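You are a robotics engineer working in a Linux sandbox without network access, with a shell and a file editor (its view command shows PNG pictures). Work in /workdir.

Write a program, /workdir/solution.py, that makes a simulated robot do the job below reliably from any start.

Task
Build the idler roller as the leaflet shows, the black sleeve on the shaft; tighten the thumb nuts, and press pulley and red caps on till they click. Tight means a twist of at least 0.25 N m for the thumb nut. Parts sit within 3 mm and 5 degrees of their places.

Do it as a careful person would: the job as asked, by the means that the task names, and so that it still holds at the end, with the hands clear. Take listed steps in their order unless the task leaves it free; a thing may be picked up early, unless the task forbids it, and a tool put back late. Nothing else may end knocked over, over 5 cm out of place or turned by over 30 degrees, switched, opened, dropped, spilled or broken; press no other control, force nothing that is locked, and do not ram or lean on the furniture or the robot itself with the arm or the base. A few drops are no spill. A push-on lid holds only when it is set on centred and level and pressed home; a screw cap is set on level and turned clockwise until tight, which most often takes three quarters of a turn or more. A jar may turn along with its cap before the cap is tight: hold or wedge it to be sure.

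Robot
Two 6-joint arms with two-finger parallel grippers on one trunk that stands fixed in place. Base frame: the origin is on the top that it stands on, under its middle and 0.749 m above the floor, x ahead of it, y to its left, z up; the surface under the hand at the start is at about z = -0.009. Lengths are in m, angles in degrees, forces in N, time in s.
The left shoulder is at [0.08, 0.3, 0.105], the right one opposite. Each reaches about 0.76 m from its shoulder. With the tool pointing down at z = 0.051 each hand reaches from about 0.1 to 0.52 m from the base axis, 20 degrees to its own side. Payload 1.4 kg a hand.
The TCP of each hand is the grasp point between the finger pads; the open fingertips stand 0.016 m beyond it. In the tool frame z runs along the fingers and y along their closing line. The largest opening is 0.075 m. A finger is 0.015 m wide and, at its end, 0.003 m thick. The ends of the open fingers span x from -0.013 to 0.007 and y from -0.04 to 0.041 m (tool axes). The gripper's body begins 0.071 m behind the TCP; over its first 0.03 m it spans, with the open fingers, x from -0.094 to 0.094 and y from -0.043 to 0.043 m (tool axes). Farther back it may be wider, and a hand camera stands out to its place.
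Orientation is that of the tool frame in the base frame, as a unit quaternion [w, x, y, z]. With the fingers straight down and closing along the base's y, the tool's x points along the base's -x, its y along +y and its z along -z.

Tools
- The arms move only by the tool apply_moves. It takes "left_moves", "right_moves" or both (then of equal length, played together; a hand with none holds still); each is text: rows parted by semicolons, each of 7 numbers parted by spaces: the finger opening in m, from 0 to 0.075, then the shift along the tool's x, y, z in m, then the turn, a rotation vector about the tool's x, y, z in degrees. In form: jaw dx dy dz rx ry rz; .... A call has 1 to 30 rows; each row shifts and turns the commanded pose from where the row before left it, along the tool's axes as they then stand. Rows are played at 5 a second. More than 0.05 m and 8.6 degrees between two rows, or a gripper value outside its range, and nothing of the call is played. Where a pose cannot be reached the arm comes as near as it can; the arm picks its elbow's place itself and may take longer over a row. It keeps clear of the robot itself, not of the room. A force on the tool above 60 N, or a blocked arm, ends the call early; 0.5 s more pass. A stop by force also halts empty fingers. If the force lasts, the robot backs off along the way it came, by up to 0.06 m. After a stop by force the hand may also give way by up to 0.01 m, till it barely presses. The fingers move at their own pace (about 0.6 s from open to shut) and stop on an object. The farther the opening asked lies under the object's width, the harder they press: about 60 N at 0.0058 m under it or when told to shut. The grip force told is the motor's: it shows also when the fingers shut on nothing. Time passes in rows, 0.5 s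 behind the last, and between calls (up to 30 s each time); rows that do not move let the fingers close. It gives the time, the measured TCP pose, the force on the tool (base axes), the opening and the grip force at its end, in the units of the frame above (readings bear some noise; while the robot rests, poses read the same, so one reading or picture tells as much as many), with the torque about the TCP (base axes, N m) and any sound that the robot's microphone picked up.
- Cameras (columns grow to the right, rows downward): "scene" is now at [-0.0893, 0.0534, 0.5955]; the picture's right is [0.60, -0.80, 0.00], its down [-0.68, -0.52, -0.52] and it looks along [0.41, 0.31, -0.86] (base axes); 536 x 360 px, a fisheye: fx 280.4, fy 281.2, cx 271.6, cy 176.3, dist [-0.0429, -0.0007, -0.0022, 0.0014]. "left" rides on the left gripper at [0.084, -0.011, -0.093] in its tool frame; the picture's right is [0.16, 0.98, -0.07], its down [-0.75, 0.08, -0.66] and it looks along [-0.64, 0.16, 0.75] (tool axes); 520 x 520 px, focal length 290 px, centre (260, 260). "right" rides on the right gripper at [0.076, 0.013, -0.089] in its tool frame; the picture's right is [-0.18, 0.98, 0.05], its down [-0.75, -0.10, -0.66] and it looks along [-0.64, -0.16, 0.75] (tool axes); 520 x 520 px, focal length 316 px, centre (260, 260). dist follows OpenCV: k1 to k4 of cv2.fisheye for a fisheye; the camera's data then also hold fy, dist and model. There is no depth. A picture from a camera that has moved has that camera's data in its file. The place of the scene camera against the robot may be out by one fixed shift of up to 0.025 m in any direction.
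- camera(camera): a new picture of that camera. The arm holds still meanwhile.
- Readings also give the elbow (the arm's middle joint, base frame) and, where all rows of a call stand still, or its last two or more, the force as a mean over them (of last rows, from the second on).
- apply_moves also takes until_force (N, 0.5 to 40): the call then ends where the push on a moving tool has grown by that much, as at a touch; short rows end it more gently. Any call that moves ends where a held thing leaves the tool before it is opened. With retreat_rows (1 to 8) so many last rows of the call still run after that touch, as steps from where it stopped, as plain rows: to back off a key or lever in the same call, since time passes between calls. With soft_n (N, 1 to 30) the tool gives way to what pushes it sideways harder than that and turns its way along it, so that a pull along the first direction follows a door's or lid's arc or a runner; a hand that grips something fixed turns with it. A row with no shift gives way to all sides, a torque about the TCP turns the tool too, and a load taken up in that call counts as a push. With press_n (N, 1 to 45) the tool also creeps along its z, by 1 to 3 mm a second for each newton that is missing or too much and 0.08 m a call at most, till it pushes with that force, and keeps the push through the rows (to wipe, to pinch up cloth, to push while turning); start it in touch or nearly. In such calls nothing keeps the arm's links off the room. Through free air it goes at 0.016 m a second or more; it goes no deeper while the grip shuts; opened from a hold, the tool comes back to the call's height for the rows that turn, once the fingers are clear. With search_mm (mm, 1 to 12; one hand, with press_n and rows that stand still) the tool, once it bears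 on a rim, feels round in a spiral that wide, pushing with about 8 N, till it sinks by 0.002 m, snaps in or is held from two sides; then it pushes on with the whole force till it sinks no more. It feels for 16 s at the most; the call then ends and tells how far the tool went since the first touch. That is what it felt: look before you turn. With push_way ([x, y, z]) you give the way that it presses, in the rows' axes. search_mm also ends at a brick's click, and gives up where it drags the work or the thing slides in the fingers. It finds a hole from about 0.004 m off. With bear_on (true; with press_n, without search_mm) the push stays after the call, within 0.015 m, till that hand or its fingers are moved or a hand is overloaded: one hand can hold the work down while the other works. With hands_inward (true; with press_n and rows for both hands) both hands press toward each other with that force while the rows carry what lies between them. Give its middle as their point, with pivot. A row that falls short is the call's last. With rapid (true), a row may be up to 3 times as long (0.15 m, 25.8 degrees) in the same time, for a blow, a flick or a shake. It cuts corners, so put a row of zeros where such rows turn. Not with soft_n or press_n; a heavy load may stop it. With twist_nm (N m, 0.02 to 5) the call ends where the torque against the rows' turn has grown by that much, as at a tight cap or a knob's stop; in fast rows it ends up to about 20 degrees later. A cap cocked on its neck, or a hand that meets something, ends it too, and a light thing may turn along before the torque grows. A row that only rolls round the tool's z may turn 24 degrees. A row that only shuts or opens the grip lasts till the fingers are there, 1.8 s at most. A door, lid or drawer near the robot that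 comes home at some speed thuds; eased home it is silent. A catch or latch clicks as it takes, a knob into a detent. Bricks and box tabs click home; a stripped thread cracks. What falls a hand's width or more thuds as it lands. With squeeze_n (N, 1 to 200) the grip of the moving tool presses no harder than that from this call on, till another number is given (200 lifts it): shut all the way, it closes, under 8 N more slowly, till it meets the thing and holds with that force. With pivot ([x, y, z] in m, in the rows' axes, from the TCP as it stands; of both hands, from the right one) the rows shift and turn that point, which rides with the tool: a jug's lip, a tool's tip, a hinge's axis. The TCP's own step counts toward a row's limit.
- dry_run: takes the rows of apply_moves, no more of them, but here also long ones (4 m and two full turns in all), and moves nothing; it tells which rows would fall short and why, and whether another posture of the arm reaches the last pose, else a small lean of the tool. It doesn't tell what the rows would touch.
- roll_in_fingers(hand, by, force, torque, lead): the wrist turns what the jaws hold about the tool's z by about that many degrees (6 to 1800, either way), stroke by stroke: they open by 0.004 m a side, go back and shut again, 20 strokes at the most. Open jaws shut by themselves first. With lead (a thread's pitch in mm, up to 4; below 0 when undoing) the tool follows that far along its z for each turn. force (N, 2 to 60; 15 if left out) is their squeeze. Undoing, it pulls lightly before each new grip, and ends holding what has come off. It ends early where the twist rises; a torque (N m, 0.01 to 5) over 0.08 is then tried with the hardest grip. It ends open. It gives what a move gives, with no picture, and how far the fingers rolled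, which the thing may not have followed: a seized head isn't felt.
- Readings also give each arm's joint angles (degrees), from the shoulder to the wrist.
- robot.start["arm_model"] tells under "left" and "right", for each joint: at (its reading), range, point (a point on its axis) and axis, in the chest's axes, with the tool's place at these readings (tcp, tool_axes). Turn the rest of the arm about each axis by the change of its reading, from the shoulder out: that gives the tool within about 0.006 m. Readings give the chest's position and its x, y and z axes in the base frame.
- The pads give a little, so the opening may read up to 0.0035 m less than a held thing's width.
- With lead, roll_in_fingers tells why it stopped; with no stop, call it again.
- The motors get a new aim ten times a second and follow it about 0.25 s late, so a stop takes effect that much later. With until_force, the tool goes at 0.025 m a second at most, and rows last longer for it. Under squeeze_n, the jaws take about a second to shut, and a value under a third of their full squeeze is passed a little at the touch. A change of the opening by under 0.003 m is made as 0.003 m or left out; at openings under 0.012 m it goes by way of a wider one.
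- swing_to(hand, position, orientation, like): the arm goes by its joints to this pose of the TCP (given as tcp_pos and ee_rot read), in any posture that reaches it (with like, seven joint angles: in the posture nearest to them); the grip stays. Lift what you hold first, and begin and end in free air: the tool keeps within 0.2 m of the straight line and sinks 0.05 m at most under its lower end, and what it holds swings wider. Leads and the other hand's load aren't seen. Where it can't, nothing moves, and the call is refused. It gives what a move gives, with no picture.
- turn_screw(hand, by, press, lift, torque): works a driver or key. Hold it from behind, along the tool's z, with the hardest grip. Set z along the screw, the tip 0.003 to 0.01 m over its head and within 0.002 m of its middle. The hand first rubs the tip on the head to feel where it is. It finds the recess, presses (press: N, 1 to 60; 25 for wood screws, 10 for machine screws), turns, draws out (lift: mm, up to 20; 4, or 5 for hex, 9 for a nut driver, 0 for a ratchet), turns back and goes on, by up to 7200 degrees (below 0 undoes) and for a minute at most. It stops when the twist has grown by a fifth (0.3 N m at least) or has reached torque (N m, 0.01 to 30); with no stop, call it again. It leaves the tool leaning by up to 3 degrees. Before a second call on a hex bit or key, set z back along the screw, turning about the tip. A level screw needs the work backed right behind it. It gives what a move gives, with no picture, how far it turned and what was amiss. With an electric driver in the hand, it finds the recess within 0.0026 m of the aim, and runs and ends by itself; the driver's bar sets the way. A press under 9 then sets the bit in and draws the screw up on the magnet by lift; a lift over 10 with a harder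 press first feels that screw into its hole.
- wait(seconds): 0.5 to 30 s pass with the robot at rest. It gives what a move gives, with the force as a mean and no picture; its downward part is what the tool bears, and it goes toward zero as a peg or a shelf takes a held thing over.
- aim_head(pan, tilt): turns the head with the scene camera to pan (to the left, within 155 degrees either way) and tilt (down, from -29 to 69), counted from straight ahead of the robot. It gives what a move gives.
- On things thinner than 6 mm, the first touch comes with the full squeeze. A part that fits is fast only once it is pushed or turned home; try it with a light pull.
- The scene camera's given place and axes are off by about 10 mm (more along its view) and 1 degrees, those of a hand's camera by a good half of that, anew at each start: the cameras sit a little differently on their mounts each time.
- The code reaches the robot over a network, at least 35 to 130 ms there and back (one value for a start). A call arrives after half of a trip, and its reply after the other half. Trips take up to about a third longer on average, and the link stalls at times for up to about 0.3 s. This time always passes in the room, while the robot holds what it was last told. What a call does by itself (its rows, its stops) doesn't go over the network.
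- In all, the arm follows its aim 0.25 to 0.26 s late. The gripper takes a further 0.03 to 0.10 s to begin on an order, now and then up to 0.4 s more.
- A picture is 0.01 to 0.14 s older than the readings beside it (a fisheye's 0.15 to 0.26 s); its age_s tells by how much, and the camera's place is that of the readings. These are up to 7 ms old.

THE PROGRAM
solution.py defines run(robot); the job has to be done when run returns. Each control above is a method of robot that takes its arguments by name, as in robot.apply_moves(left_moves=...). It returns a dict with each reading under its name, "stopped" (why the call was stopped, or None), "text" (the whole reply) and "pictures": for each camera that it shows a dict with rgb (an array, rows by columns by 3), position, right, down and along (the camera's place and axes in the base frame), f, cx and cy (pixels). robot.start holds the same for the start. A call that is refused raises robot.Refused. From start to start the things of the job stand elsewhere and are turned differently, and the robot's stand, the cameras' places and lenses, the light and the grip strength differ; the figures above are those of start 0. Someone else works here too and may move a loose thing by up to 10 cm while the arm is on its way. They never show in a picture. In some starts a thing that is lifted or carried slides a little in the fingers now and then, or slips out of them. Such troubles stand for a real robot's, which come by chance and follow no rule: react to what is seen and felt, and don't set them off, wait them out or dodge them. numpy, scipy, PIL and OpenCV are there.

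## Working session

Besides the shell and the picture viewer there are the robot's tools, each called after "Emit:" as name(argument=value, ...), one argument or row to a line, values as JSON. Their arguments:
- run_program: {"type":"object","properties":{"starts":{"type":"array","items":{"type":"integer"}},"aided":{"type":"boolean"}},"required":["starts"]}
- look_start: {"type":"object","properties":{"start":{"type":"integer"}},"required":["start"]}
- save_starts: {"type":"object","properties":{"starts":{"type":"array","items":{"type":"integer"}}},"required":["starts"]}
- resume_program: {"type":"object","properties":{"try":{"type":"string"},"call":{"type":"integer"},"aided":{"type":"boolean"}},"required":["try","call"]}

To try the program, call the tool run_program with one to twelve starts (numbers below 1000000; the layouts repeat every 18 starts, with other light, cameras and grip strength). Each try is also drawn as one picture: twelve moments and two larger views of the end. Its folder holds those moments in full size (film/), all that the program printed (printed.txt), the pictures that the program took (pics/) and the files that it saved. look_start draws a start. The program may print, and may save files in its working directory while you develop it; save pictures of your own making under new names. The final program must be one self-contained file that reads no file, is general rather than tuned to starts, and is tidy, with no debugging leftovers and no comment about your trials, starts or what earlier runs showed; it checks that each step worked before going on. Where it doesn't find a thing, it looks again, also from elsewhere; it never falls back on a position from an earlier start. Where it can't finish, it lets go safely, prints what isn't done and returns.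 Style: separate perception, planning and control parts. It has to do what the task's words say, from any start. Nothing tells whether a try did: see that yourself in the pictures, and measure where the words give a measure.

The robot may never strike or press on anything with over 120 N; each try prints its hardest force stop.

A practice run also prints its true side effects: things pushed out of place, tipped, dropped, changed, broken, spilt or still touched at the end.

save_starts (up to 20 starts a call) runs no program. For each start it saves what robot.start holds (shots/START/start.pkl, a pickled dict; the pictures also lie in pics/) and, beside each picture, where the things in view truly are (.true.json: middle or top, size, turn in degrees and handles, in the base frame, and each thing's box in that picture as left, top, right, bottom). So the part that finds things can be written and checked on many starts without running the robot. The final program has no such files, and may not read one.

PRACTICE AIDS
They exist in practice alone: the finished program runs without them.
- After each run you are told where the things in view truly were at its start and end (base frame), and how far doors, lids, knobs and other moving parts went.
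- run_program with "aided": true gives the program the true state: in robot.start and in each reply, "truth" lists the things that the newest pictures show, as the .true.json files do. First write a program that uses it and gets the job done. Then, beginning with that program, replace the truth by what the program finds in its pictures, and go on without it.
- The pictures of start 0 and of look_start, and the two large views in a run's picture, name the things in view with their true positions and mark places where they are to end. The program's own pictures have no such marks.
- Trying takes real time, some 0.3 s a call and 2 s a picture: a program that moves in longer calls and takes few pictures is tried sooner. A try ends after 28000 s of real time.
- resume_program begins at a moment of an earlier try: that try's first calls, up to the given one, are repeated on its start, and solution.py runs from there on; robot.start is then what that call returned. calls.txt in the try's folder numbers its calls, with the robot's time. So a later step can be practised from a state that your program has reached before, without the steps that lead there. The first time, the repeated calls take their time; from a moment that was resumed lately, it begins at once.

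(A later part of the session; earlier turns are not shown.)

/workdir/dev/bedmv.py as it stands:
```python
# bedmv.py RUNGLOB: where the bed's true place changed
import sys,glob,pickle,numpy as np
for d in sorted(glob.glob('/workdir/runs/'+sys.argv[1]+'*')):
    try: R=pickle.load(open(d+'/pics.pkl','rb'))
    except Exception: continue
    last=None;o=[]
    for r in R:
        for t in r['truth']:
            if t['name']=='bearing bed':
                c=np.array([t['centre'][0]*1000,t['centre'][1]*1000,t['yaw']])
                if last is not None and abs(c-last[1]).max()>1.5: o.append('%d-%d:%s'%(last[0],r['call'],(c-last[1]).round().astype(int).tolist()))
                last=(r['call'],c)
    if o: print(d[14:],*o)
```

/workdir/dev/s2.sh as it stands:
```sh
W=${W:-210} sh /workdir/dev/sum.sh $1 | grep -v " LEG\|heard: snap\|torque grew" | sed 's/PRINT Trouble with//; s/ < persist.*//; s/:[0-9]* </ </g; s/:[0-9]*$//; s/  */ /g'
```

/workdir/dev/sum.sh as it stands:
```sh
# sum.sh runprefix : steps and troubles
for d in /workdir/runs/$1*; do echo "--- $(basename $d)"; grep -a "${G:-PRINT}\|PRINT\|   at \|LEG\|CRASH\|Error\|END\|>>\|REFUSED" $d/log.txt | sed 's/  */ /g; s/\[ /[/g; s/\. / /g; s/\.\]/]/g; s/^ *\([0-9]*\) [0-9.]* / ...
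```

Emit:
run_program(
  starts=[75,79,92,94,96,98,99,100,102,104,105,106],
  aided=true,
)

```text
start 75: the program ran to its end; ended at 2531 s after 1486 calls; force stops 0; side effects: none; picture: runs/058_start75/film.png
truly, at the start (base frame, m): bearing bed middle [0.276, 0.097, 0.026], turned -83.0 degrees; bearing shell middle [0.227, 0.342, 0.009], turned -143.0 degrees; bearing shell middle [0.236, 0.299, 0.009], turned 33.0 degrees; idler shaft middle [0.374, 0.372, 0.016], turned -3.0 degrees; roller sleeve middle [0.312, 0.421, 0.021], turned 177.0 degrees; bearing cap middle [0.357, -0.149, 0.014], turned -35.0 degrees; bearing cap middle [0.365, -0.218, 0.014], turned 114.0 degrees; belt pulley middle [0.304, 0.319, 0.021], turned -3.0 degrees; nipple cap middle [0.351, -0.29, 0.009], turned -134.0 degrees; thumb nut middle [0.241, -0.15, 0.012], turned -171.0 degrees; thumb nut middle [0.261, -0.209, 0.012], turned -86.0 degrees; nipple cap middle [0.429, -0.268, 0.009], turned 6.0 degrees; thumb nut middle [0.269, -0.272, 0.012], turned -3.0 degrees; thumb nut middle [0.254, -0.35, 0.012], turned -164.0 degrees; idler cap tray middle [0.324, -0.246, 0.006], turned -81.0 degrees; idler shaft tray middle [0.295, 0.375, 0.01], turned -93.0 degrees
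truly, at the end (base frame, m): bearing bed middle [0.276, 0.096, 0.026], turned -82.0 degrees; bearing shell middle [0.269, 0.148, 0.024], turned 98.0 degrees; bearing shell middle [0.269, 0.148, 0.038], turned 98.0 degrees; idler shaft middle [0.276, 0.091, 0.031], turned -172.0 degrees; roller sleeve middle [0.276, 0.096, 0.031], turned 8.0 degrees; bearing cap middle [0.269, 0.148, 0.044], turned 98.0 degrees; bearing cap middle [0.283, 0.044, 0.044], turned 97.0 degrees; belt pulley middle [0.286, 0.02, 0.031], turned -172.0 degrees; thumb nut middle [0.243, 0.145, 0.052], turned 178.0 degrees; thumb nut middle [0.309, 0.048, 0.052], turned -90.0 degrees; thumb nut middle [0.257, 0.041, 0.052], turned -27.0 degrees; thumb nut middle [0.295, 0.152, 0.052], turned -140.0 degrees; idler shaft tray middle [0.296, 0.375, 0.01], turned -93.0 degrees; idler cap tray middle [0.324, -0.246, 0.006], turned -80.0 degrees

start 79: the program ran to its end; ended at 2365 s after 1459 calls; force stops 0; side effects: none; picture: runs/058_start79/film.png
truly, at the start (base frame, m): bearing bed middle [0.337, 0.106, 0.023], turned -99.0 degrees; bearing shell middle [0.316, 0.57, 0.005], turned 68.0 degrees; bearing shell middle [0.295, 0.52, 0.005], turned 68.0 degrees; bearing shell middle [0.29, 0.455, 0.005], turned 5.0 degrees; bearing shell middle [0.242, 0.416, 0.005], turned 23.0 degrees; idler shaft middle [0.422, 0.44, 0.012], turned -22.0 degrees; roller sleeve middle [0.379, 0.507, 0.017], turned -22.0 degrees; bearing cap middle [0.375, -0.118, 0.01], turned 102.0 degrees; bearing cap middle [0.388, -0.197, 0.01], turned 120.0 degrees; belt pulley middle [0.339, 0.412, 0.017], turned -22.0 degrees; nipple cap middle [0.365, -0.267, 0.004], turned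 48.0 degrees; thumb nut middle [0.294, -0.128, 0.008], turned -135.0 degrees; thumb nut middle [0.281, -0.207, 0.008], turned 16.0 degrees; nipple cap middle [0.407, -0.252, 0.004], turned -22.0 degrees; thumb nut middle [0.29, -0.251, 0.008], turned 37.0 degrees; thumb nut middle [0.307, -0.308, 0.008], turned 72.0 degrees
truly, at the end (base frame, m): bearing bed middle [0.335, 0.106, 0.023], turned -99.0 degrees; bearing shell middle [0.327, 0.053, 0.021], turned 81.0 degrees; bearing shell middle [0.327, 0.053, 0.035], turned -99.0 degrees; bearing shell middle [0.343, 0.158, 0.035], turned -99.0 degrees; idler shaft middle [0.334, 0.101, 0.027], turned -9.0 degrees; roller sleeve middle [0.335, 0.105, 0.027], turned -9.0 degrees; bearing cap middle [0.343, 0.158, 0.04], turned -99.0 degrees; bearing cap middle [0.328, 0.053, 0.04], turned 81.0 degrees; belt pulley middle [0.323, 0.029, 0.027], turned -9.0 degrees; nipple cap middle [0.328, 0.053, 0.051], turned 37.0 degrees; thumb nut middle [0.353, 0.049, 0.049], turned 98.0 degrees; thumb nut middle [0.301, 0.057, 0.049], turned -101.0 degrees; nipple cap middle [0.343, 0.158, 0.051], turned 105.0 degrees; thumb nut middle [0.318, 0.162, 0.049], turned -45.0 degrees; thumb nut middle [0.369, 0.154, 0.049], turned 4.0 degrees; idler shaft tray middle [0.347, 0.469, 0.006], turned -112.0 degrees

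start 92: the program ran to its end; ended at 2711 s after 1685 calls; force stops 0; side effects: none; picture: runs/058_start92/film.png
truly, at the start (base frame, m): bearing bed middle [0.36, -0.157, 0.023], turned -102.0 degrees; bearing shell middle [0.218, 0.204, 0.006], turned 109.0 degrees; bearing shell middle [0.236, 0.153, 0.006], turned 109.0 degrees; bearing shell middle [0.263, 0.09, 0.006], turned -156.0 degrees; bearing shell middle [0.288, 0.047, 0.006], turned -51.0 degrees; idler shaft middle [0.382, 0.177, 0.013], turned 19.0 degrees; roller sleeve middle [0.305, 0.199, 0.018], turned 19.0 degrees; bearing cap middle [0.472, -0.395, 0.011], turned -72.0 degrees; bearing cap middle [0.478, -0.44, 0.011], turned -64.0 degrees; belt pulley middle [0.338, 0.102, 0.017], turned 19.0 degrees; nipple cap middle [0.442, -0.561, 0.005], turned -150.0 degrees; thumb nut middle [0.345, -0.417, 0.008], turned -102.0 degrees; thumb nut middle [0.357, -0.479, 0.008], turned -137.0 degrees; nipple cap middle [0.51, -0.54, 0.005], turned -162.0 degrees; thumb nut middle [0.361, -0.514, 0.008], turned 96.0 degrees; thumb nut middle [0.385, -0.555, 0.008], turned 85.0 degrees
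truly, at the end (base frame, m): bearing bed middle [0.36, -0.157, 0.023], turned -102.0 degrees; bearing shell middle [0.371, -0.106, 0.021], turned 78.0 degrees; bearing shell middle [0.35, -0.208, 0.021], turned 78.0 degrees; bearing shell middle [0.35, -0.208, 0.035], turned -100.0 degrees; bearing shell middle [0.371, -0.106, 0.035], turned -102.0 degrees; idler shaft middle [0.359, -0.162, 0.028], turned 168.0 degrees; roller sleeve middle [0.36, -0.157, 0.027], turned -12.0 degrees; bearing cap middle [0.37, -0.106, 0.04], turned -102.0 degrees; bearing cap middle [0.35, -0.208, 0.04], turned -102.0 degrees; belt pulley middle [0.345, -0.232, 0.028], turned 169.0 degrees; nipple cap middle [0.35, -0.208, 0.051], turned -40.0 degrees; thumb nut middle [0.375, -0.213, 0.049], turned -21.0 degrees; thumb nut middle [0.396, -0.111, 0.049], turned -126.0 degrees; thumb nut middle [0.324, -0.203, 0.049], turned -179.0 degrees; thumb nut middle [0.346, -0.1, 0.049], turned 104.0 degrees; idler cap tray middle [0.418, -0.481, 0.002], turned -84.0 degrees

start 94: the program ran to its end; ended at 1327 s after 860 calls; force stops 0; side effects: idler sleeve is still touched; picture: runs/058_start94/film.png
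truly, at the start (base frame, m): bearing bed middle [0.328, 0.081, 0.028], turned -95.0 degrees; bearing shell middle [0.285, 0.381, 0.008], turned 92.0 degrees; bearing shell middle [0.282, 0.33, 0.009], turned 114.0 degrees; bearing shell middle [0.271, 0.269, 0.009], turned 67.0 degrees; idler shaft middle [0.448, 0.357, 0.016], turned -178.0 degrees; roller sleeve middle [0.374, 0.405, 0.021], turned 2.0 degrees; bearing cap middle [0.378, -0.202, 0.014], turned 43.0 degrees; bearing cap middle [0.353, -0.271, 0.014], turned -150.0 degrees; belt pulley middle [0.376, 0.292, 0.021], turned 2.0 degrees; nipple cap middle [0.327, -0.334, 0.007], turned -38.0 degrees; thumb nut middle [0.268, -0.171, 0.011], turned 73.0 degrees; thumb nut middle [0.274, -0.232, 0.011], turned 124.0 degrees; nipple cap middle [0.41, -0.33, 0.007], turned -151.0 degrees; thumb nut middle [0.267, -0.299, 0.011], turned 73.0 degrees; thumb nut middle [0.256, -0.363, 0.011], turned -113.0 degrees; idler shaft tray middle [0.36, 0.353, 0.009], turned -88.0 degrees
truly, at the end (base frame, m): bearing bed middle [0.328, 0.081, 0.028], turned -95.0 degrees; bearing shell middle [0.323, 0.023, 0.025], turned -95.0 degrees; bearing shell middle [0.333, 0.139, 0.025], turned 85.0 degrees; bearing shell middle [0.282, 0.33, 0.009], turned 114.0 degrees; bearing shell middle [0.271, 0.269, 0.009], turned 67.0 degrees; idler shaft middle [0.327, 0.072, 0.033], turned 175.0 degrees; roller sleeve middle [0.309, -0.069, 0.027], turned -5.0 degrees; bearing cap middle [0.378, -0.202, 0.014], turned 43.0 degrees; belt pulley middle [0.376, 0.292, 0.021], turned 2.0 degrees; thumb nut middle [0.268, -0.171, 0.011], turned 73.0 degrees; thumb nut middle [0.274, -0.232, 0.011], turned 124.0 degrees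; thumb nut middle [0.267, -0.299, 0.011], turned 73.0 degrees; thumb nut middle [0.256, -0.363, 0.011], turned -113.0 degrees; idler shaft tray middle [0.36, 0.353, 0.009], turned -88.0 degrees; idler cap tray middle [0.318, -0.283, 0.004], turned -95.0 degrees; idler roller leaflet middle [0.6, 0.089, 0.129], turned -103.0 degrees

start 96: the program ran to its end; ended at 2239 s after 1397 calls; force stops 0; side effects: none; picture: runs/058_start96/film.png
truly, at the start (base frame, m): bearing bed middle [0.365, 0.018, 0.023], turned -117.0 degrees; bearing shell middle [0.406, 0.475, 0.005], turned 69.0 degrees; bearing shell middle [0.386, 0.424, 0.005], turned 69.0 degrees; bearing shell middle [0.379, 0.38, 0.005], turned 170.0 degrees; bearing shell middle [0.325, 0.339, 0.005], turned -102.0 degrees; idler shaft middle [0.514, 0.345, 0.012], turned -21.0 degrees; roller sleeve middle [0.469, 0.412, 0.017], turned -21.0 degrees; bearing cap middle [0.36, -0.187, 0.01], turned -70.0 degrees; bearing cap middle [0.352, -0.239, 0.01], turned 124.0 degrees; belt pulley middle [0.43, 0.317, 0.017], turned -21.0 degrees; thumb nut middle [0.256, -0.129, 0.008], turned -76.0 degrees; thumb nut middle [0.267, -0.167, 0.008], turned -125.0 degrees; nipple cap middle [0.373, -0.321, 0.005], turned 9.0 degrees; thumb nut middle [0.235, -0.239, 0.008], turned -77.0 degrees; thumb nut middle [0.238, -0.287, 0.008], turned 149.0 degrees; idler shaft tray middle [0.439, 0.374, 0.006], turned -111.0 degrees
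truly, at the end (base frame, m): bearing bed middle [0.365, 0.018, 0.023], turned -117.0 degrees; bearing shell middle [0.341, -0.03, 0.021], turned 63.0 degrees; bearing shell middle [0.389, 0.065, 0.035], turned 63.0 degrees; bearing shell middle [0.341, -0.029, 0.035], turned 63.0 degrees; idler shaft middle [0.363, 0.014, 0.027], turned 153.0 degrees; roller sleeve middle [0.365, 0.017, 0.027], turned 153.0 degrees; bearing cap middle [0.389, 0.065, 0.04], turned 63.0 degrees; bearing cap middle [0.341, -0.03, 0.04], turned -117.0 degrees; belt pulley middle [0.33, -0.051, 0.027], turned -27.0 degrees; nipple cap middle [0.341, -0.03, 0.051], turned -151.0 degrees; thumb nut middle [0.318, -0.018, 0.049], turned -129.0 degrees; thumb nut middle [0.365, -0.041, 0.049], turned 57.0 degrees; nipple cap middle [0.389, 0.065, 0.051], turned 111.0 degrees; thumb nut middle [0.413, 0.054, 0.049], turned -125.0 degrees; thumb nut middle [0.366, 0.077, 0.049], turned 25.0 degrees; idler cap tray middle [0.316, -0.234, 0.002], turned -101.0 degrees

start 98: the program ran to its end; ended at 2293 s after 1407 calls; force stops 0; side effects: none; picture: runs/058_start98/film.png
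truly, at the start (base frame, m): bearing bed middle [0.3, 0.084, 0.025], turned -90.0 degrees; bearing shell middle [0.231, 0.367, 0.007], turned -153.0 degrees; bearing shell middle [0.259, 0.305, 0.007], turned -6.0 degrees; idler shaft middle [0.393, 0.401, 0.015], turned 5.0 degrees; roller sleeve middle [0.322, 0.443, 0.019], turned -175.0 degrees; bearing cap middle [0.39, -0.19, 0.012], turned 44.0 degrees; bearing cap middle [0.377, -0.274, 0.012], turned -126.0 degrees; belt pulley middle [0.329, 0.336, 0.019], turned 5.0 degrees; nipple cap middle [0.352, -0.316, 0.006], turned -104.0 degrees; thumb nut middle [0.328, -0.148, 0.01], turned 164.0 degrees; thumb nut middle [0.296, -0.209, 0.01], turned 166.0 degrees; nipple cap middle [0.378, -0.336, 0.006], turned 92.0 degrees; thumb nut middle [0.281, -0.265, 0.01], turned -167.0 degrees; thumb nut middle [0.264, -0.339, 0.01], turned -18.0 degrees; idler cap tray middle [0.338, -0.268, 0.003], turned -106.0 degrees; idler shaft tray middle [0.311, 0.393, 0.008], turned -85.0 degrees
truly, at the end (base frame, m): bearing bed middle [0.3, 0.084, 0.025], turned -90.0 degrees; bearing shell middle [0.3, 0.138, 0.023], turned 90.0 degrees; bearing shell middle [0.3, 0.138, 0.038], turned -90.0 degrees; idler shaft middle [0.3, 0.079, 0.03], turned 180.0 degrees; roller sleeve middle [0.3, 0.083, 0.03], turned 180.0 degrees; bearing cap middle [0.299, 0.139, 0.043], turned -90.0 degrees; bearing cap middle [0.3, 0.028, 0.043], turned -90.0 degrees; belt pulley middle [0.3, 0.003, 0.03], turned 0.0 degrees; thumb nut middle [0.273, 0.139, 0.053], turned -152.0 degrees; thumb nut middle [0.327, 0.028, 0.053], turned 148.0 degrees; thumb nut middle [0.272, 0.028, 0.053], turned 24.0 degrees; thumb nut middle [0.327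, 0.139, 0.053], turned 64.0 degrees; idler shaft tray middle [0.311, 0.393, 0.008], turned -85.0 degrees; idler cap tray middle [0.338, -0.268, 0.003], turned -106.0 degrees

start 99: the program ran to its end; ended at 931 s after 652 calls; force stops 0; side effects: none; picture: runs/058_start99/film.png
truly, at the start (base frame, m): bearing bed middle [0.38, 0.138, 0.02], turned -119.0 degrees; bearing shell middle [0.554, 0.485, 0.003], turned 57.0 degrees; bearing shell middle [0.524, 0.439, 0.003], turned 57.0 degrees; bearing shell middle [0.499, 0.378, 0.003], turned 27.0 degrees; bearing shell middle [0.456, 0.349, 0.003], turned 4.0 degrees; idler shaft middle [0.632, 0.337, 0.01], turned -34.0 degrees; bearing cap middle [0.333, -0.046, 0.008], turned -139.0 degrees; bearing cap middle [0.291, -0.095, 0.008], turned -161.0 degrees; belt pulley middle [0.545, 0.326, 0.015], turned -33.0 degrees; nipple cap middle [0.201, -0.127, 0.003], turned -70.0 degrees; thumb nut middle [0.232, 0.009, 0.006], turned 5.0 degrees; thumb nut middle [0.181, -0.025, 0.006], turned -8.0 degrees; nipple cap middle [0.248, -0.151, 0.003], turned -145.0 degrees; thumb nut middle [0.149, -0.062, 0.006], turned -13.0 degrees; thumb nut middle [0.147, -0.099, 0.006], turned -24.0 degrees; idler shaft tray middle [0.565, 0.379, 0.004], turned -123.0 degrees
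truly, at the end (base frame, m): bearing bed middle [0.38, 0.138, 0.02], turned -119.0 degrees; bearing shell middle [0.354, 0.092, 0.018], turned 61.0 degrees; bearing shell middle [0.165, 0.118, -0.001], turned 90.0 degrees; bearing shell middle [0.354, 0.092, 0.032], turned -119.0 degrees; idler shaft middle [0.377, 0.133, 0.025], turned 151.0 degrees; bearing cap middle [0.333, -0.046, 0.008], turned -139.0 degrees; bearing cap middle [0.291, -0.095, 0.008], turned -161.0 degrees; belt pulley middle [0.342, 0.07, 0.025], turned -29.0 degrees; thumb nut middle [0.232, 0.009, 0.006], turned 5.0 degrees; thumb nut middle [0.181, -0.025, 0.006], turned -8.0 degrees; thumb nut middle [0.149, -0.062, 0.006], turned -13.0 degrees; thumb nut middle [0.147, -0.099, 0.006], turned -24.0 degrees; idler cap tray middle [0.232, -0.075, 0.0], turned -128.0 degrees; idler roller leaflet middle [0.55, -0.055, 0.125], turned -122.0 degrees

start 100: the program ran to its end; ended at 2382 s after 1390 calls; force stops 0; side effects: none; picture: runs/058_start100/film.png
truly, at the start (base frame, m): bearing bed middle [0.302, 0.182, 0.021], turned -90.0 degrees; bearing shell middle [0.19, 0.532, 0.004], turned 74.0 degrees; bearing shell middle [0.215, 0.471, 0.004], turned 88.0 degrees; bearing shell middle [0.197, 0.428, 0.004], turned 78.0 degrees; bearing shell middle [0.189, 0.372, 0.004], turned 138.0 degrees; idler shaft middle [0.359, 0.439, 0.011], turned -2.0 degrees; roller sleeve middle [0.296, 0.487, 0.016], turned -2.0 degrees; bearing cap middle [0.402, -0.078, 0.009], turned 146.0 degrees; bearing cap middle [0.407, -0.136, 0.009], turned -52.0 degrees; belt pulley middle [0.291, 0.385, 0.016], turned -2.0 degrees; nipple cap middle [0.402, -0.209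, 0.003], turned -179.0 degrees; thumb nut middle [0.3, -0.1, 0.007], turned 54.0 degrees; thumb nut middle [0.311, -0.135, 0.007], turned 135.0 degrees; nipple cap middle [0.478, -0.196, 0.003], turned -57.0 degrees; thumb nut middle [0.329, -0.18, 0.007], turned -26.0 degrees; thumb nut middle [0.336, -0.23, 0.007], turned -5.0 degrees
truly, at the end (base frame, m): bearing bed middle [0.3, 0.181, 0.021], turned -90.0 degrees; bearing shell middle [0.301, 0.128, 0.033], turned 90.0 degrees; bearing shell middle [0.3, 0.233, 0.033], turned 90.0 degrees; idler shaft middle [0.3, 0.176, 0.026], turned 180.0 degrees; roller sleeve middle [0.301, 0.18, 0.026], turned 0.0 degrees; bearing cap middle [0.3, 0.233, 0.038], turned -90.0 degrees; bearing cap middle [0.301, 0.128, 0.038], turned 90.0 degrees; belt pulley middle [0.301, 0.104, 0.026], turned -180.0 degrees; nipple cap middle [0.301, 0.128, 0.049], turned -71.0 degrees; thumb nut middle [0.327, 0.128, 0.047], turned -49.0 degrees; thumb nut middle [0.274, 0.233, 0.047], turned -135.0 degrees; nipple cap middle [0.3, 0.233, 0.049], turned -89.0 degrees; thumb nut middle [0.326, 0.233, 0.047], turned 52.0 degrees; thumb nut middle [0.275, 0.128, 0.047], turned 38.0 degrees; idler shaft tray middle [0.281, 0.442, 0.005], turned -92.0 degrees; idler cap tray middle [0.376, -0.154, 0.0], turned -81.0 degrees

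start 102: the program ran to its end; ended at 1711 s after 1024 calls; force stops 0; side effects: none; picture: runs/058_start102/film.png
truly, at the start (base frame, m): bearing bed middle [0.243, -0.221, 0.025], turned -107.0 degrees; bearing shell middle [0.168, 0.14, 0.008], turned 84.0 degrees; bearing shell middle [0.195, 0.088, 0.007], turned 94.0 degrees; bearing shell middle [0.177, 0.04, 0.008], turned 67.0 degrees; bearing shell middle [0.22, -0.016, 0.008], turned -173.0 degrees; idler shaft middle [0.343, 0.072, 0.015], turned 4.0 degrees; roller sleeve middle [0.274, 0.113, 0.019], turned 4.0 degrees; bearing cap middle [0.301, -0.502, 0.012], turned 169.0 degrees; belt pulley middle [0.28, 0.011, 0.019], turned 4.0 degrees; thumb nut middle [0.186, -0.473, 0.01], turned 63.0 degrees; thumb nut middle [0.178, -0.527, 0.01], turned 162.0 degrees; thumb nut middle [0.147, -0.614, 0.01], turned -49.0 degrees; idler roller leaflet middle [0.505, -0.395, 0.13], turned -94.0 degrees; idler shaft tray middle [0.264, 0.066, 0.008], turned -86.0 degrees; idler cap tray middle [0.23, -0.522, 0.003], turned -99.0 degrees
truly, at the end (base frame, m): bearing bed middle [0.221, -0.325, 0.025], turned 137.0 degrees; bearing shell middle [0.26, -0.36, 0.023], turned 137.0 degrees; bearing shell middle [0.182, -0.289, 0.037], turned -43.0 degrees; bearing shell middle [0.26, -0.36, 0.037], turned 138.0 degrees; idler shaft middle [0.218, -0.321, 0.03], turned 47.0 degrees; roller sleeve middle [0.221, -0.324, 0.029], turned 47.0 degrees; bearing cap middle [0.26, -0.36, 0.042], turned -43.0 degrees; bearing cap middle [0.182, -0.288, 0.042], turned 137.0 degrees; belt pulley middle [0.164, -0.272, 0.03], turned 47.0 degrees; nipple cap middle [0.209, -0.604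, 0.007], turned 170.0 degrees; thumb nut middle [0.196, -0.422, 0.01], turned 135.0 degrees; thumb nut middle [0.2, -0.27, 0.051], turned -41.0 degrees; nipple cap middle [0.278, -0.608, 0.007], turned -121.0 degrees; thumb nut middle [0.165, -0.308, 0.051], turned -5.0 degrees; thumb nut middle [0.139, -0.627, 0.01], turned -51.0 degrees; idler roller leaflet middle [0.505, -0.395, 0.13], turned -94.0 degrees

start 104: the program ran to its end; ended at 2313 s after 1388 calls; force stops 0; side effects: none; picture: runs/058_start104/film.png
truly, at the start (base frame, m): bearing bed middle [0.314, -0.187, 0.021], turned -90.0 degrees; bearing shell middle [0.222, 0.218, 0.002], turned 93.0 degrees; bearing shell middle [0.225, 0.16, 0.002], turned 93.0 degrees; bearing shell middle [0.248, 0.108, 0.002], turned 99.0 degrees; bearing shell middle [0.241, 0.052, 0.002], turned 142.0 degrees; idler shaft middle [0.386, 0.14, 0.01], turned 3.0 degrees; roller sleeve middle [0.313, 0.186, 0.015], turned 3.0 degrees; bearing cap middle [0.387, -0.414, 0.007], turned 90.0 degrees; bearing cap middle [0.39, -0.482, 0.007], turned 83.0 degrees; belt pulley middle [0.317, 0.074, 0.015], turned 3.0 degrees; nipple cap middle [0.381, -0.531, 0.001], turned -118.0 degrees; thumb nut middle [0.283, -0.383, 0.004], turned -166.0 degrees; thumb nut middle [0.297, -0.441, 0.004], turned -39.0 degrees; nipple cap middle [0.41, -0.518, 0.001], turned -141.0 degrees; thumb nut middle [0.288, -0.523, 0.004], turned -145.0 degrees; thumb nut middle [0.281, -0.581, 0.004], turned -149.0 degrees
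truly, at the end (base frame, m): bearing bed middle [0.314, -0.187, 0.021], turned -90.0 degrees; bearing shell middle [0.314, -0.13, 0.034], turned 90.0 degrees; bearing shell middle [0.314, -0.13, 0.019], turned 90.0 degrees; idler shaft middle [0.314, -0.193, 0.026], turned 0.0 degrees; roller sleeve middle [0.314, -0.188, 0.026], turned 180.0 degrees; bearing cap middle [0.315, -0.13, 0.04], turned 90.0 degrees; bearing cap middle [0.314, -0.245, 0.04], turned 89.0 degrees; belt pulley middle [0.314, -0.272, 0.026], turned 0.0 degrees; thumb nut middle [0.343, -0.13, 0.049], turned 136.0 degrees; thumb nut middle [0.342, -0.245, 0.049], turned -141.0 degrees; thumb nut middle [0.285, -0.245, 0.049], turned 167.0 degrees; thumb nut middle [0.286, -0.13, 0.049], turned -177.0 degrees; idler cap tray middle [0.345, -0.476, -0.003], turned -90.0 degrees; idler shaft tray middle [0.3, 0.134, 0.003], turned -87.0 degrees

start 105: the program ran to its end; ended at 2136 s after 1395 calls; force stops 0; side effects: none; picture: runs/058_start105/film.png
truly, at the start (base frame, m): bearing bed middle [0.326, 0.137, 0.029], turned -97.0 degrees; bearing shell middle [0.274, 0.387, 0.01], turned 148.0 degrees; bearing shell middle [0.277, 0.326, 0.01], turned -175.0 degrees; idler shaft middle [0.426, 0.41, 0.018], turned -7.0 degrees; roller sleeve middle [0.36, 0.468, 0.023], turned -7.0 degrees; bearing cap middle [0.397, -0.13, 0.015], turned 138.0 degrees; bearing cap middle [0.42, -0.187, 0.015], turned 104.0 degrees; belt pulley middle [0.346, 0.357, 0.023], turned -7.0 degrees; nipple cap middle [0.403, -0.261, 0.008], turned 45.0 degrees; thumb nut middle [0.299, -0.155, 0.012], turned -22.0 degrees; thumb nut middle [0.336, -0.175, 0.012], turned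 160.0 degrees; nipple cap middle [0.459, -0.282, 0.008], turned -23.0 degrees; thumb nut middle [0.36, -0.241, 0.012], turned 167.0 degrees; thumb nut middle [0.348, -0.315, 0.012], turned 90.0 degrees; idler cap tray middle [0.387, -0.212, 0.005], turned -81.0 degrees; idler shaft tray middle [0.34, 0.419, 0.011], turned -97.0 degrees
truly, at the end (base frame, m): bearing bed middle [0.375, 0.133, 0.029], turned -141.0 degrees; bearing shell middle [0.329, 0.097, 0.027], turned 39.0 degrees; bearing shell middle [0.329, 0.097, 0.042], turned 39.0 degrees; bearing shell middle [0.419, 0.17, 0.042], turned 39.0 degrees; idler shaft middle [0.37, 0.13, 0.034], turned 129.0 degrees; roller sleeve middle [0.374, 0.133, 0.034], turned 129.0 degrees; bearing cap middle [0.419, 0.17, 0.048], turned -141.0 degrees; bearing cap middle [0.329, 0.097, 0.048], turned 39.0 degrees; belt pulley middle [0.308, 0.08, 0.034], turned -51.0 degrees; nipple cap middle [0.329, 0.097, 0.06], turned 145.0 degrees; thumb nut middle [0.348, 0.075, 0.057], turned 94.0 degrees; thumb nut middle [0.438, 0.147, 0.057], turned -16.0 degrees; nipple cap middle [0.419, 0.17, 0.06], turned -17.0 degrees; thumb nut middle [0.312, 0.119, 0.057], turned -154.0 degrees; thumb nut middle [0.402, 0.192, 0.057], turned -56.0 degrees; idler shaft tray middle [0.343, 0.414, 0.011], turned -98.0 degrees

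start 106: the program ran to its end; ended at 1501 s after 1021 calls; force stops 0; side effects: none; picture: runs/058_start106/film.png
truly, at the start (base frame, m): bearing bed middle [0.384, 0.113, 0.026], turned -148.0 degrees; bearing shell middle [0.596, 0.433, 0.007], turned 47.0 degrees; bearing shell middle [0.556, 0.391, 0.007], turned 47.0 degrees; bearing shell middle [0.519, 0.324, 0.007], turned 110.0 degrees; bearing shell middle [0.465, 0.307, 0.007], turned -31.0 degrees; idler shaft middle [0.651, 0.265, 0.015], turned -43.0 degrees; roller sleeve middle [0.633, 0.347, 0.02], turned -43.0 degrees; bearing cap middle [0.248, -0.085, 0.012], turned 68.0 degrees; bearing cap middle [0.22, -0.14, 0.012], turned -128.0 degrees; belt pulley middle [0.558, 0.269, 0.02], turned -43.0 degrees; thumb nut middle [0.193, -0.029, 0.01], turned 19.0 degrees; thumb nut middle [0.169, -0.056, 0.01], turned 64.0 degrees; thumb nut middle [0.124, -0.105, 0.01], turned -65.0 degrees; thumb nut middle [0.079, -0.165, 0.01], turned -35.0 degrees; idler shaft tray middle [0.589, 0.321, 0.008], turned -133.0 degrees; idler cap tray middle [0.185, -0.119, 0.003], turned -129.0 degrees
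truly, at the end (base frame, m): bearing bed middle [0.384, 0.112, 0.026], turned -148.0 degrees; bearing shell middle [0.15, 0.212, 0.003], turned 146.0 degrees; bearing shell middle [0.431, 0.142, 0.023], turned 32.0 degrees; idler shaft middle [0.379, 0.11, 0.03], turned 122.0 degrees; roller sleeve middle [0.383, 0.112, 0.03], turned -58.0 degrees; bearing cap middle [0.248, -0.085, 0.012], turned 68.0 degrees; bearing cap middle [0.22, -0.14, 0.012], turned -128.0 degrees; belt pulley middle [0.315, 0.069, 0.03], turned 122.0 degrees; thumb nut middle [0.193, -0.029, 0.01], turned 19.0 degrees; thumb nut middle [0.169, -0.056, 0.01], turned 64.0 degrees; thumb nut middle [0.124, -0.105, 0.01], turned -65.0 degrees; thumb nut middle [0.079, -0.165, 0.01], turned -35.0 degrees; idler cap tray middle [0.185, -0.119, 0.003], turned -129.0 degrees
```

```bash
cd /workdir; W=140 sh dev/s2.sh 058 | grep -v ">> apply_moves {} stopped\|END cpu" | sed 's/; the commanded pose.*//;s/call < call < play < play < //' | cut -c1-140; grep -c PUSHED runs/058_*/log.txt | tr '\n' ' '; grep -h " PRESS " runs/058_*/log.txt | awk '{print $4,$5}' | tr '\n' ';'
```

```text
--- 058_start100
1390 PRINT The idler roller is built.
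--- 058_start102
357 >> apply_moves {} right hand out of reach, approached as far as the arm can: row 13 (row 13: the arm would meet the robot's body; short 
357 the pulley: a pose was out of reach.
357 at follow < travel < touch < press_pulley < fit_pulley < persis
923 the near right thumb nut: the nut is not seen on its stud.
923 at screw_on_nut
953 the near right thumb nut: the nut is not seen on its stud.
953 at screw_on_nut
971 the near right thumb nut: the bed is not to be seen.
971 at check_bed
989 the near right thumb nut: the bed is not to be seen.
989 at check_bed
1006 the near right thumb nut: the bed is not to be seen.
1006 at check_bed
1024 the near right thumb nut: the bed is not to be seen.
1024 at check_bed
--- 058_start104
471 the left upper shell: the shell is not where it was.
471 at see < take < fetch < lay_upper_shell
591 the right bearing cap: stopped in row 5 (right hand): the held thing left the tool
591 at follow < travel < bring < fetch < set_on_cap
662 the right bearing cap: the cap does not go down on the shell.
662 at set_on_cap
1388 PRINT The idler roller is built.
--- 058_start105
810 the near right thumb nut: the bed is not where it was.
810 at see < hover < screw_on_nut
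1395 PRINT The idler roller is built.
--- 058_start106
279 the sleeve: the shaft is not seen at its place.
279 at touch < behind_head < thread < slide_on_sleeve
567 the right upper shell: the bed is not where it was.
567 at see < hover < lay_upper_shell
633 the right upper shell: the bed is not where it was.
633 at see < hover < lay_upper_shell
695 the right upper shell: the bed is not where it was.
695 at see < align < hover < lay_upper_shell
868 the left upper shell: the bed is not where it was.
868 at see < align < hover < lay_upper_shell
902 the left upper shell: the shell is not where it was.
902 at see < take < fetch < lay_upper_shell
938 the left upper shell: no hand can bring a shell to its place.
938 at fetch < lay_upper_shell
968 the left upper shell: no hand can bring a shell to its place.
968 at fetch < lay_upper_shell
994 the left upper shell: no hand can bring a shell to its place.
994 at fetch < lay_upper_shell
1021 the left upper shell: no hand can bring a shell to its place.
1021 at fetch < lay_upper_shell
--- 058_start75
1486 PRINT The idler roller is built.
--- 058_start79
1459 PRINT The idler roller is built.
--- 058_start92
243 >> apply_moves {} the left forearm leant on something, up to 4 N
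245 >> apply_moves {} the left forearm leant on something, up to 11 N
247 >> apply_moves {} the left forearm leant on something, up to 5 N
324 >> apply_moves {} the left forearm leant on something, up to 19 N | stopped in row 6 (left hand): the arm was blocked; the commanded pos
324 the pulley: stopped in row 6 (left hand): the arm was blocked
324 at follow < travel < touch < behind_head < thread < set_on_pull
484 the pulley: the pulley did not click.
484 at expect_click < fit_pulley
499 >> apply_moves {} the left forearm leant on something, up to 10 N
501 >> apply_moves {} the left forearm leant on something, up to 8 N
503 >> apply_moves {} the left forearm leant on something, up to 8 N
540 the pulley: the pulley did not click.
540 at expect_click < fit_pulley
613 the pulley: the pulley does not go onto the shaft.
613 at thread < set_on_pulley < fit_pulley
1593 the right red cap: the red cap does not go onto its nipple.
1593 at set_on_red_cap < fit_red_cap
1685 PRINT The idler roller is built.
--- 058_start94
105 the right lower shell: the bed is not where it was.
105 at see < hover < lay_lower_shell
145 the right lower shell: the bed is not where it was.
145 at see < hover < lay_lower_shell
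337 the sleeve: the shaft is not seen at its place.
337 at touch < behind_head < thread < slide_on_sleeve
443 the sleeve: the sleeve does not go onto the shaft.
443 at thread < slide_on_sleeve
531 the sleeve: the sleeve does not go onto the shaft.
531 at thread < slide_on_sleeve
664 the sleeve: the sleeve does not go onto the shaft.
664 at thread < slide_on_sleeve
758 the sleeve: the sleeve does not go onto the shaft.
758 at thread < slide_on_sleeve
860 the sleeve: the sleeve does not go onto the shaft.
860 at thread < slide_on_sleeve
--- 058_start96
1397 PRINT The idler roller is built.
--- 058_start98
1407 PRINT The idler roller is built.
--- 058_start99
120 the left lower shell: stopped in row 4 (left hand): the held thing left the tool
120 at follow < travel < bring < fetch < lay_lower_shell
153 the left lower shell: the shell is not where it was.
153 at see < take < fetch < lay_lower_shell
529 LOWLEG shell [153 121 9] left [22] [418 60 -1]
532 the left upper shell: no hand can bring a shell to its place.
532 at fetch < lay_upper_shell
556 the left upper shell: no hand can bring a shell to its place.
556 at fetch < lay_upper_shell
580 the left upper shell: no hand can bring a shell to its place.
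580 at fetch < lay_upper_shell
604 the left upper shell: no hand can bring a shell to its place.
604 at fetch < lay_upper_shell
628 the left upper shell: no hand can bring a shell to its place.
628 at fetch < lay_upper_shell
652 the left upper shell: no hand can bring a shell to its place.
652 at fetch < lay_upper_shell
runs/058_start100/log.txt:0 runs/058_start102/log.txt:0 runs/058_start104/log.txt:0 runs/058_start105/log.txt:3 runs/058_start106/log.txt:23 runs/058_start75/log.txt:0 runs/058_start79/log.txt:0 runs/058_start92/log.txt:0 runs/058_start94/log.txt:10 runs/058_start96/log.txt:0 runs/058_start98/log.txt:0 runs/058_start99/log.txt:0 30 True;36 True;36 True;27 True;24 True;42 True;33 True;24 True;9 True;9 True;30 True;24 True;9 True;9 True;27 True;39 True;36 True;45 False;45 False;24 True;12 True;15 True;33 True;15 True;18 True;18 True;36 True;39 True;12 True;
```

```bash
cd /workdir && grep -E "twist|measure|STEP|PUSHED|PRINT|bed NOT" runs/058_start102/log.txt | awk '$1>600 && $1<935' | cut -c1-120 | awk '{$2="";print}' | tail -32; echo; grep -E "twist|measure|STEP|PUSHED|PRINT|bed NOT" runs/058_start105/log.txt | awk '$1>720 && $1<815' | cut -c1-120| awk '{$2="";print}' | tail -14; python dev/bedmv.py 058
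```

```text
833  twist 0.04 11 False [-0.08 0.09 0.04] 21.6
837  measure True thumb nut [ 52.5 -25.9 49.5]
840  twist 0.08 11 False [0.02 0.02 0.08] 21.7
844  measure True thumb nut [ 52.5 -25.9 49.3]
847  twist 0.04 11 False [0.02 0.14 0.04] 22.0
851  measure True thumb nut [ 52.5 -25.9 49.2]
854  twist 0.09 11 False [0.02 0.08 0.09] 21.7
858  measure True thumb nut [ 52.5 -25.9 49. ]
861  twist 0.08 11 False [0.07 0.14 0.08] 21.7
865  measure True thumb nut [ 52.4 -25.9 48.8]
868  twist 0.12 11 False [0.09 0.09 0.12] 22.0
872  measure True thumb nut [ 52.5 -25.9 48.6]
875  twist 0.08 11 False [0.08 0.09 0.08] 21.7
879  measure True thumb nut [ 52.5 -25.9 48.6]
882  twist 0.09 11 False [0.01 0.1 0.09] 21.6
886  measure True thumb nut [ 52.4 -25.9 48.3]
889  twist 0.08 11 False [0.02 0.08 0.08] 22.0
893  measure True thumb nut [ 52.5 -25.9 48.1]
896  twist 0.08 11 False [-0.12 0.14 0.08] 21.8
900  measure True thumb nut [ 52.5 -25.9 47.9]
903  twist 0.08 11 False [0.18 0.02 0.08] 21.6
907  measure True thumb nut [ 52.5 -25.9 47.7]
910  twist 0.19 11 False [0.07 0.23 0.19] 22.0
914  measure True thumb nut [ 52.5 -25.9 47.5]
917  twist 0.37 11 False [-0.08 0.05 0.37] 21.6
922  p200 bed NOT SEEN s0.16 v0.32 [-3.4 1.3 -0.1 0. 0.3 -0.1] m6
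922  measure False thumb nut [ 52.5 -25.9 47.5]
923  p201 bed NOT SEEN s0.20 v0.35 [ 1.3 2.3 0.1 0. -0.1 -0.6] m3
923  measure False thumb nut [ 52.5 -25.9 47.5]
923  PRINT Trouble with the near right thumb nut: the nut is not seen on its stud.
929  p202 bed NOT SEEN s0.07 v0.33 [-0.7 -1.7 -0.2 -0.1 0. 0.5] m1
932  p203 bed NOT SEEN s0.14 v0.44 [ 24.9 -52.5 0.1 -0. -0. -3.6] m4

721  measure True thumb nut [58.4 28.8 49.9]
740  twist 0.09 29 True [-0.28 0.34 0.07] 24.6
745  measure True thumb nut [58.3 28.9 49.5]
749  twist 0.64 29 True [-0.05 -0.12 0.64] 24.1
754  PUSHED_BED 0.39 0.68 [ 7. 1. -0. 0. -0. -5.]
754  measure True thumb nut [58.3 28.8 49.3]
759  twist 0.55 29 True [0.28 0.02 0.55] 24.2
763  == STEP 11 the near right thumb nut
809  p198 bed NOT SEEN s0.14 v0.56 [ 3.7 5.1 1. 0.1 -0.2 0.6] m18
810  p199 bed NOT SEEN s0.16 v0.58 [ 3.5 9.4 0.5 0. -0.1 1. ] m3
810  PRINT Trouble with the near right thumb nut: the bed is not where it was.
058_start102 914-922:[15, -48, -50] 944-952:[-36, -56, 296]
058_start105 745-754:[7, 1, -5] 754-768:[32, -1, -28] 951-963:[7, -3, -6] 1015-1025:[2, 0, -1] 1116-1128:[1, 1, -2] 1272-1282:[2, -1, -1]
```

```bash
cd /workdir && grep -E "PUSHED" runs/058_start94/log.txt runs/058_start106/log.txt | sed 's/.*start//;s/.log.txt//;s/  */ /g;s/PUSHED_BED//' | cut -c1-70 | paste - - ; for s in 94 106; do grep -E " bed (ok|NOT)" runs/058_start$s/log.txt | awk '{for(i=1;i<=NF;i++) if($i ~ /^s0/) printf "%s:%s ",$1,substr($i,4,2)}' | cut -c1-900; echo; done; python dev/show.py 058_start94 4 390 104:-:260 104:bed:20 144:-:260 336:-:260; cp v/a.png /tmp/a1.png;  python dev/show.py 058_start106 4 390 566:-:260 566:bed:20 694:-:260 279:-:260; python - <<'EOF'
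import cv2,numpy as np
a,b=cv2.imread('/tmp/a1.png'),cv2.imread('/workdir/v/a.png');cv2.imwrite('/workdir/v/a.png',np.vstack([a,b]))
EOF
```

```text
94: 37 47.6  0 0.83 [ 1. 9. 8. 2. -3. 1.]	94: 46 66.7  0 0.63 [-10. 11. 11. -0. 0. 1.]
94: 75 114.5  0 0.86 [ 6. -29. 4. 0. -1. -2.]	94: 104 163.8  0 0.77 [ 3. 8. 10. 0. -0. 0.]
94: 105 163.8  0 0.78 [ 3. 8. 10. 0. -0. 0.]	94: 144 221.4  0 0.76 [0. 1. 8. 0. 0. 0.]
94: 145 221.4  0 0.75 [0. 1. 8. 0. 0. 0.]	94: 208 320.2  0.38 0.79 [-1. 16. -1. -0. -0. 2.]
94: 239 363.0  0 0.8 [ 0. -18. 3. -0. 0. -2.]	94: 327 495.5  0.55 0.82 [ 3. 14. 1. -0. 0. 1.]
106: 35 39.8  0 0.76 [ 1. 2. 0. 1. -0. -0.]	106: 107 152.3  0 0.76 [-0. -0. -0. -0. 0. -0.]
106: 275 397.9  0 0.74 [ 2. 2. -0. -0. 0. 1.]	106: 279 401.1  0 0.72 [-0. -2. 1. -0. 0. -0.]
106: 566 792.9  0 0.77 [-2. -1. 0. 0. 0. -0.]	106: 567 792.9  0 0.76 [-2. -1. 0. 0. 0. -0.]
106: 632 889.7  0 0.73 [1. 2. 0. 0. 1. 0.]	106: 633 889.7  0 0.76 [ 1. 2. 1. -0. 0. 1.]
106: 650 914.7  0 0.76 [-0. 0. -0. -0. 0. 0.]	106: 691 965.1  0 0.73 [ 0. 0. 0. -1. -0. -0.]
106: 694 967.2  0 0.75 [ 1. 0. 1. -0. -0. 0.]	106: 695 967.2  0 0.74 [ 1. 0. 1. -0. -0. 0.]
106: 712 991.7  0 0.77 [ 1. -2. -1. -0. 0. 0.]	106: 772 1081.2  0 0.7 [-1. 0. 0. -0. 0. 0.]
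106: 855 1200.5  0 0.75 [-0. -0. -0. -0. -1. -0.]	106: 867 1211.7  0 0.77 [-0. -0. -0. 1. -0. 0.]
106: 868 1211.7  0 0.76 [-0. -0. -0. 1. -0. 0.]	106: 885 1236.8  0 0.77 [ 1. -1. -0. -0. -0. 0.]
106: 888 1240.5  0 0.78 [ 1. 0. -0. -0. 0. -0.]	106: 891 1245.5  0 0.77 [ 1. -1. -1. -0. -0. 0.]
106: 894 1251.7  0 0.76 [ 1. 1. 0. 0. 0. -0.]	106: 908 1273.8  0 0.77 [ 1. -1. -0. -0. -0. -0.]
106: 911 1277.4  0 0.76 [ 1. 0. -0. 0. 0. -0.]	
31:45 34:52 37:83 37:83 43:61 46:63 46:79 49:79 52:81 55:80 75:25 75:85 104:77 104:77 105:77 105:77 122:82 144:76 144:76 145:75 145:75 163:85 208:38 208:79 210:74 217:76 222:80 239:18 239:77 241:70 245:69 250:75 278:79 280:80 286:80 327:55 327:81 329:86 333:47 335:52 337:76 360:78 379:67 381:81 385:79 387:82 389:81 396:78 403:80 407:81 465:83 485:77 487:79 491:81 493:82 495:79 499:75 503:79 555:81 597:82 599:80 603:79 605:79 607:78 611:77 618:75 625:78 632:75 634:74 686:81 711:83 713:80 717:76 719:82 721:80 725:72 730:74 781:80 799:83 801:86 805:77 807:71 809:76 812:77 814:80 820:80 827:77 835:80 

29:77 32:74 35:76 35:76 40:72 43:72 46:69 49:71 52:72 97:77 99:71 102:70 107:76 107:76 110:76 165:71 167:74 169:72 174:71 177:74 209:78 211:74 214:76 220:80 269:77 271:79 275:72 275:73 277:69 279:73 279:72 301:78 325:79 327:77 331:79 333:79 335:78 337:77 344:77 350:75 388:75 437:78 439:80 443:72 445:75 447:71 451:76 458:77 462:77 483:76 486:69 488:73 490:74 497:72 499:76 501:74 566:77 566:77 567:75 567:75 586:79 632:74 632:74 633:75 633:74 650:76 650:76 653:79 691:72 691:72 692:73 694:74 694:75 695:75 695:75 712:77 712:77 715:76 759:74 761:74 764:72 772:70 772:70 775:78 855:73 855:74 856:74 858:73 865:73 867:75 867:75 868:74 868:74 885:77 885:77 888:78 888:78 891:76 891:76 894:76 894:76 897:71 908:77 908:77 911:77 911:76 914:74 917:74 920:77 947:78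 950:75 953:72 976:76 979:73 982:71 1003:79 1006:72 1009:76 
```

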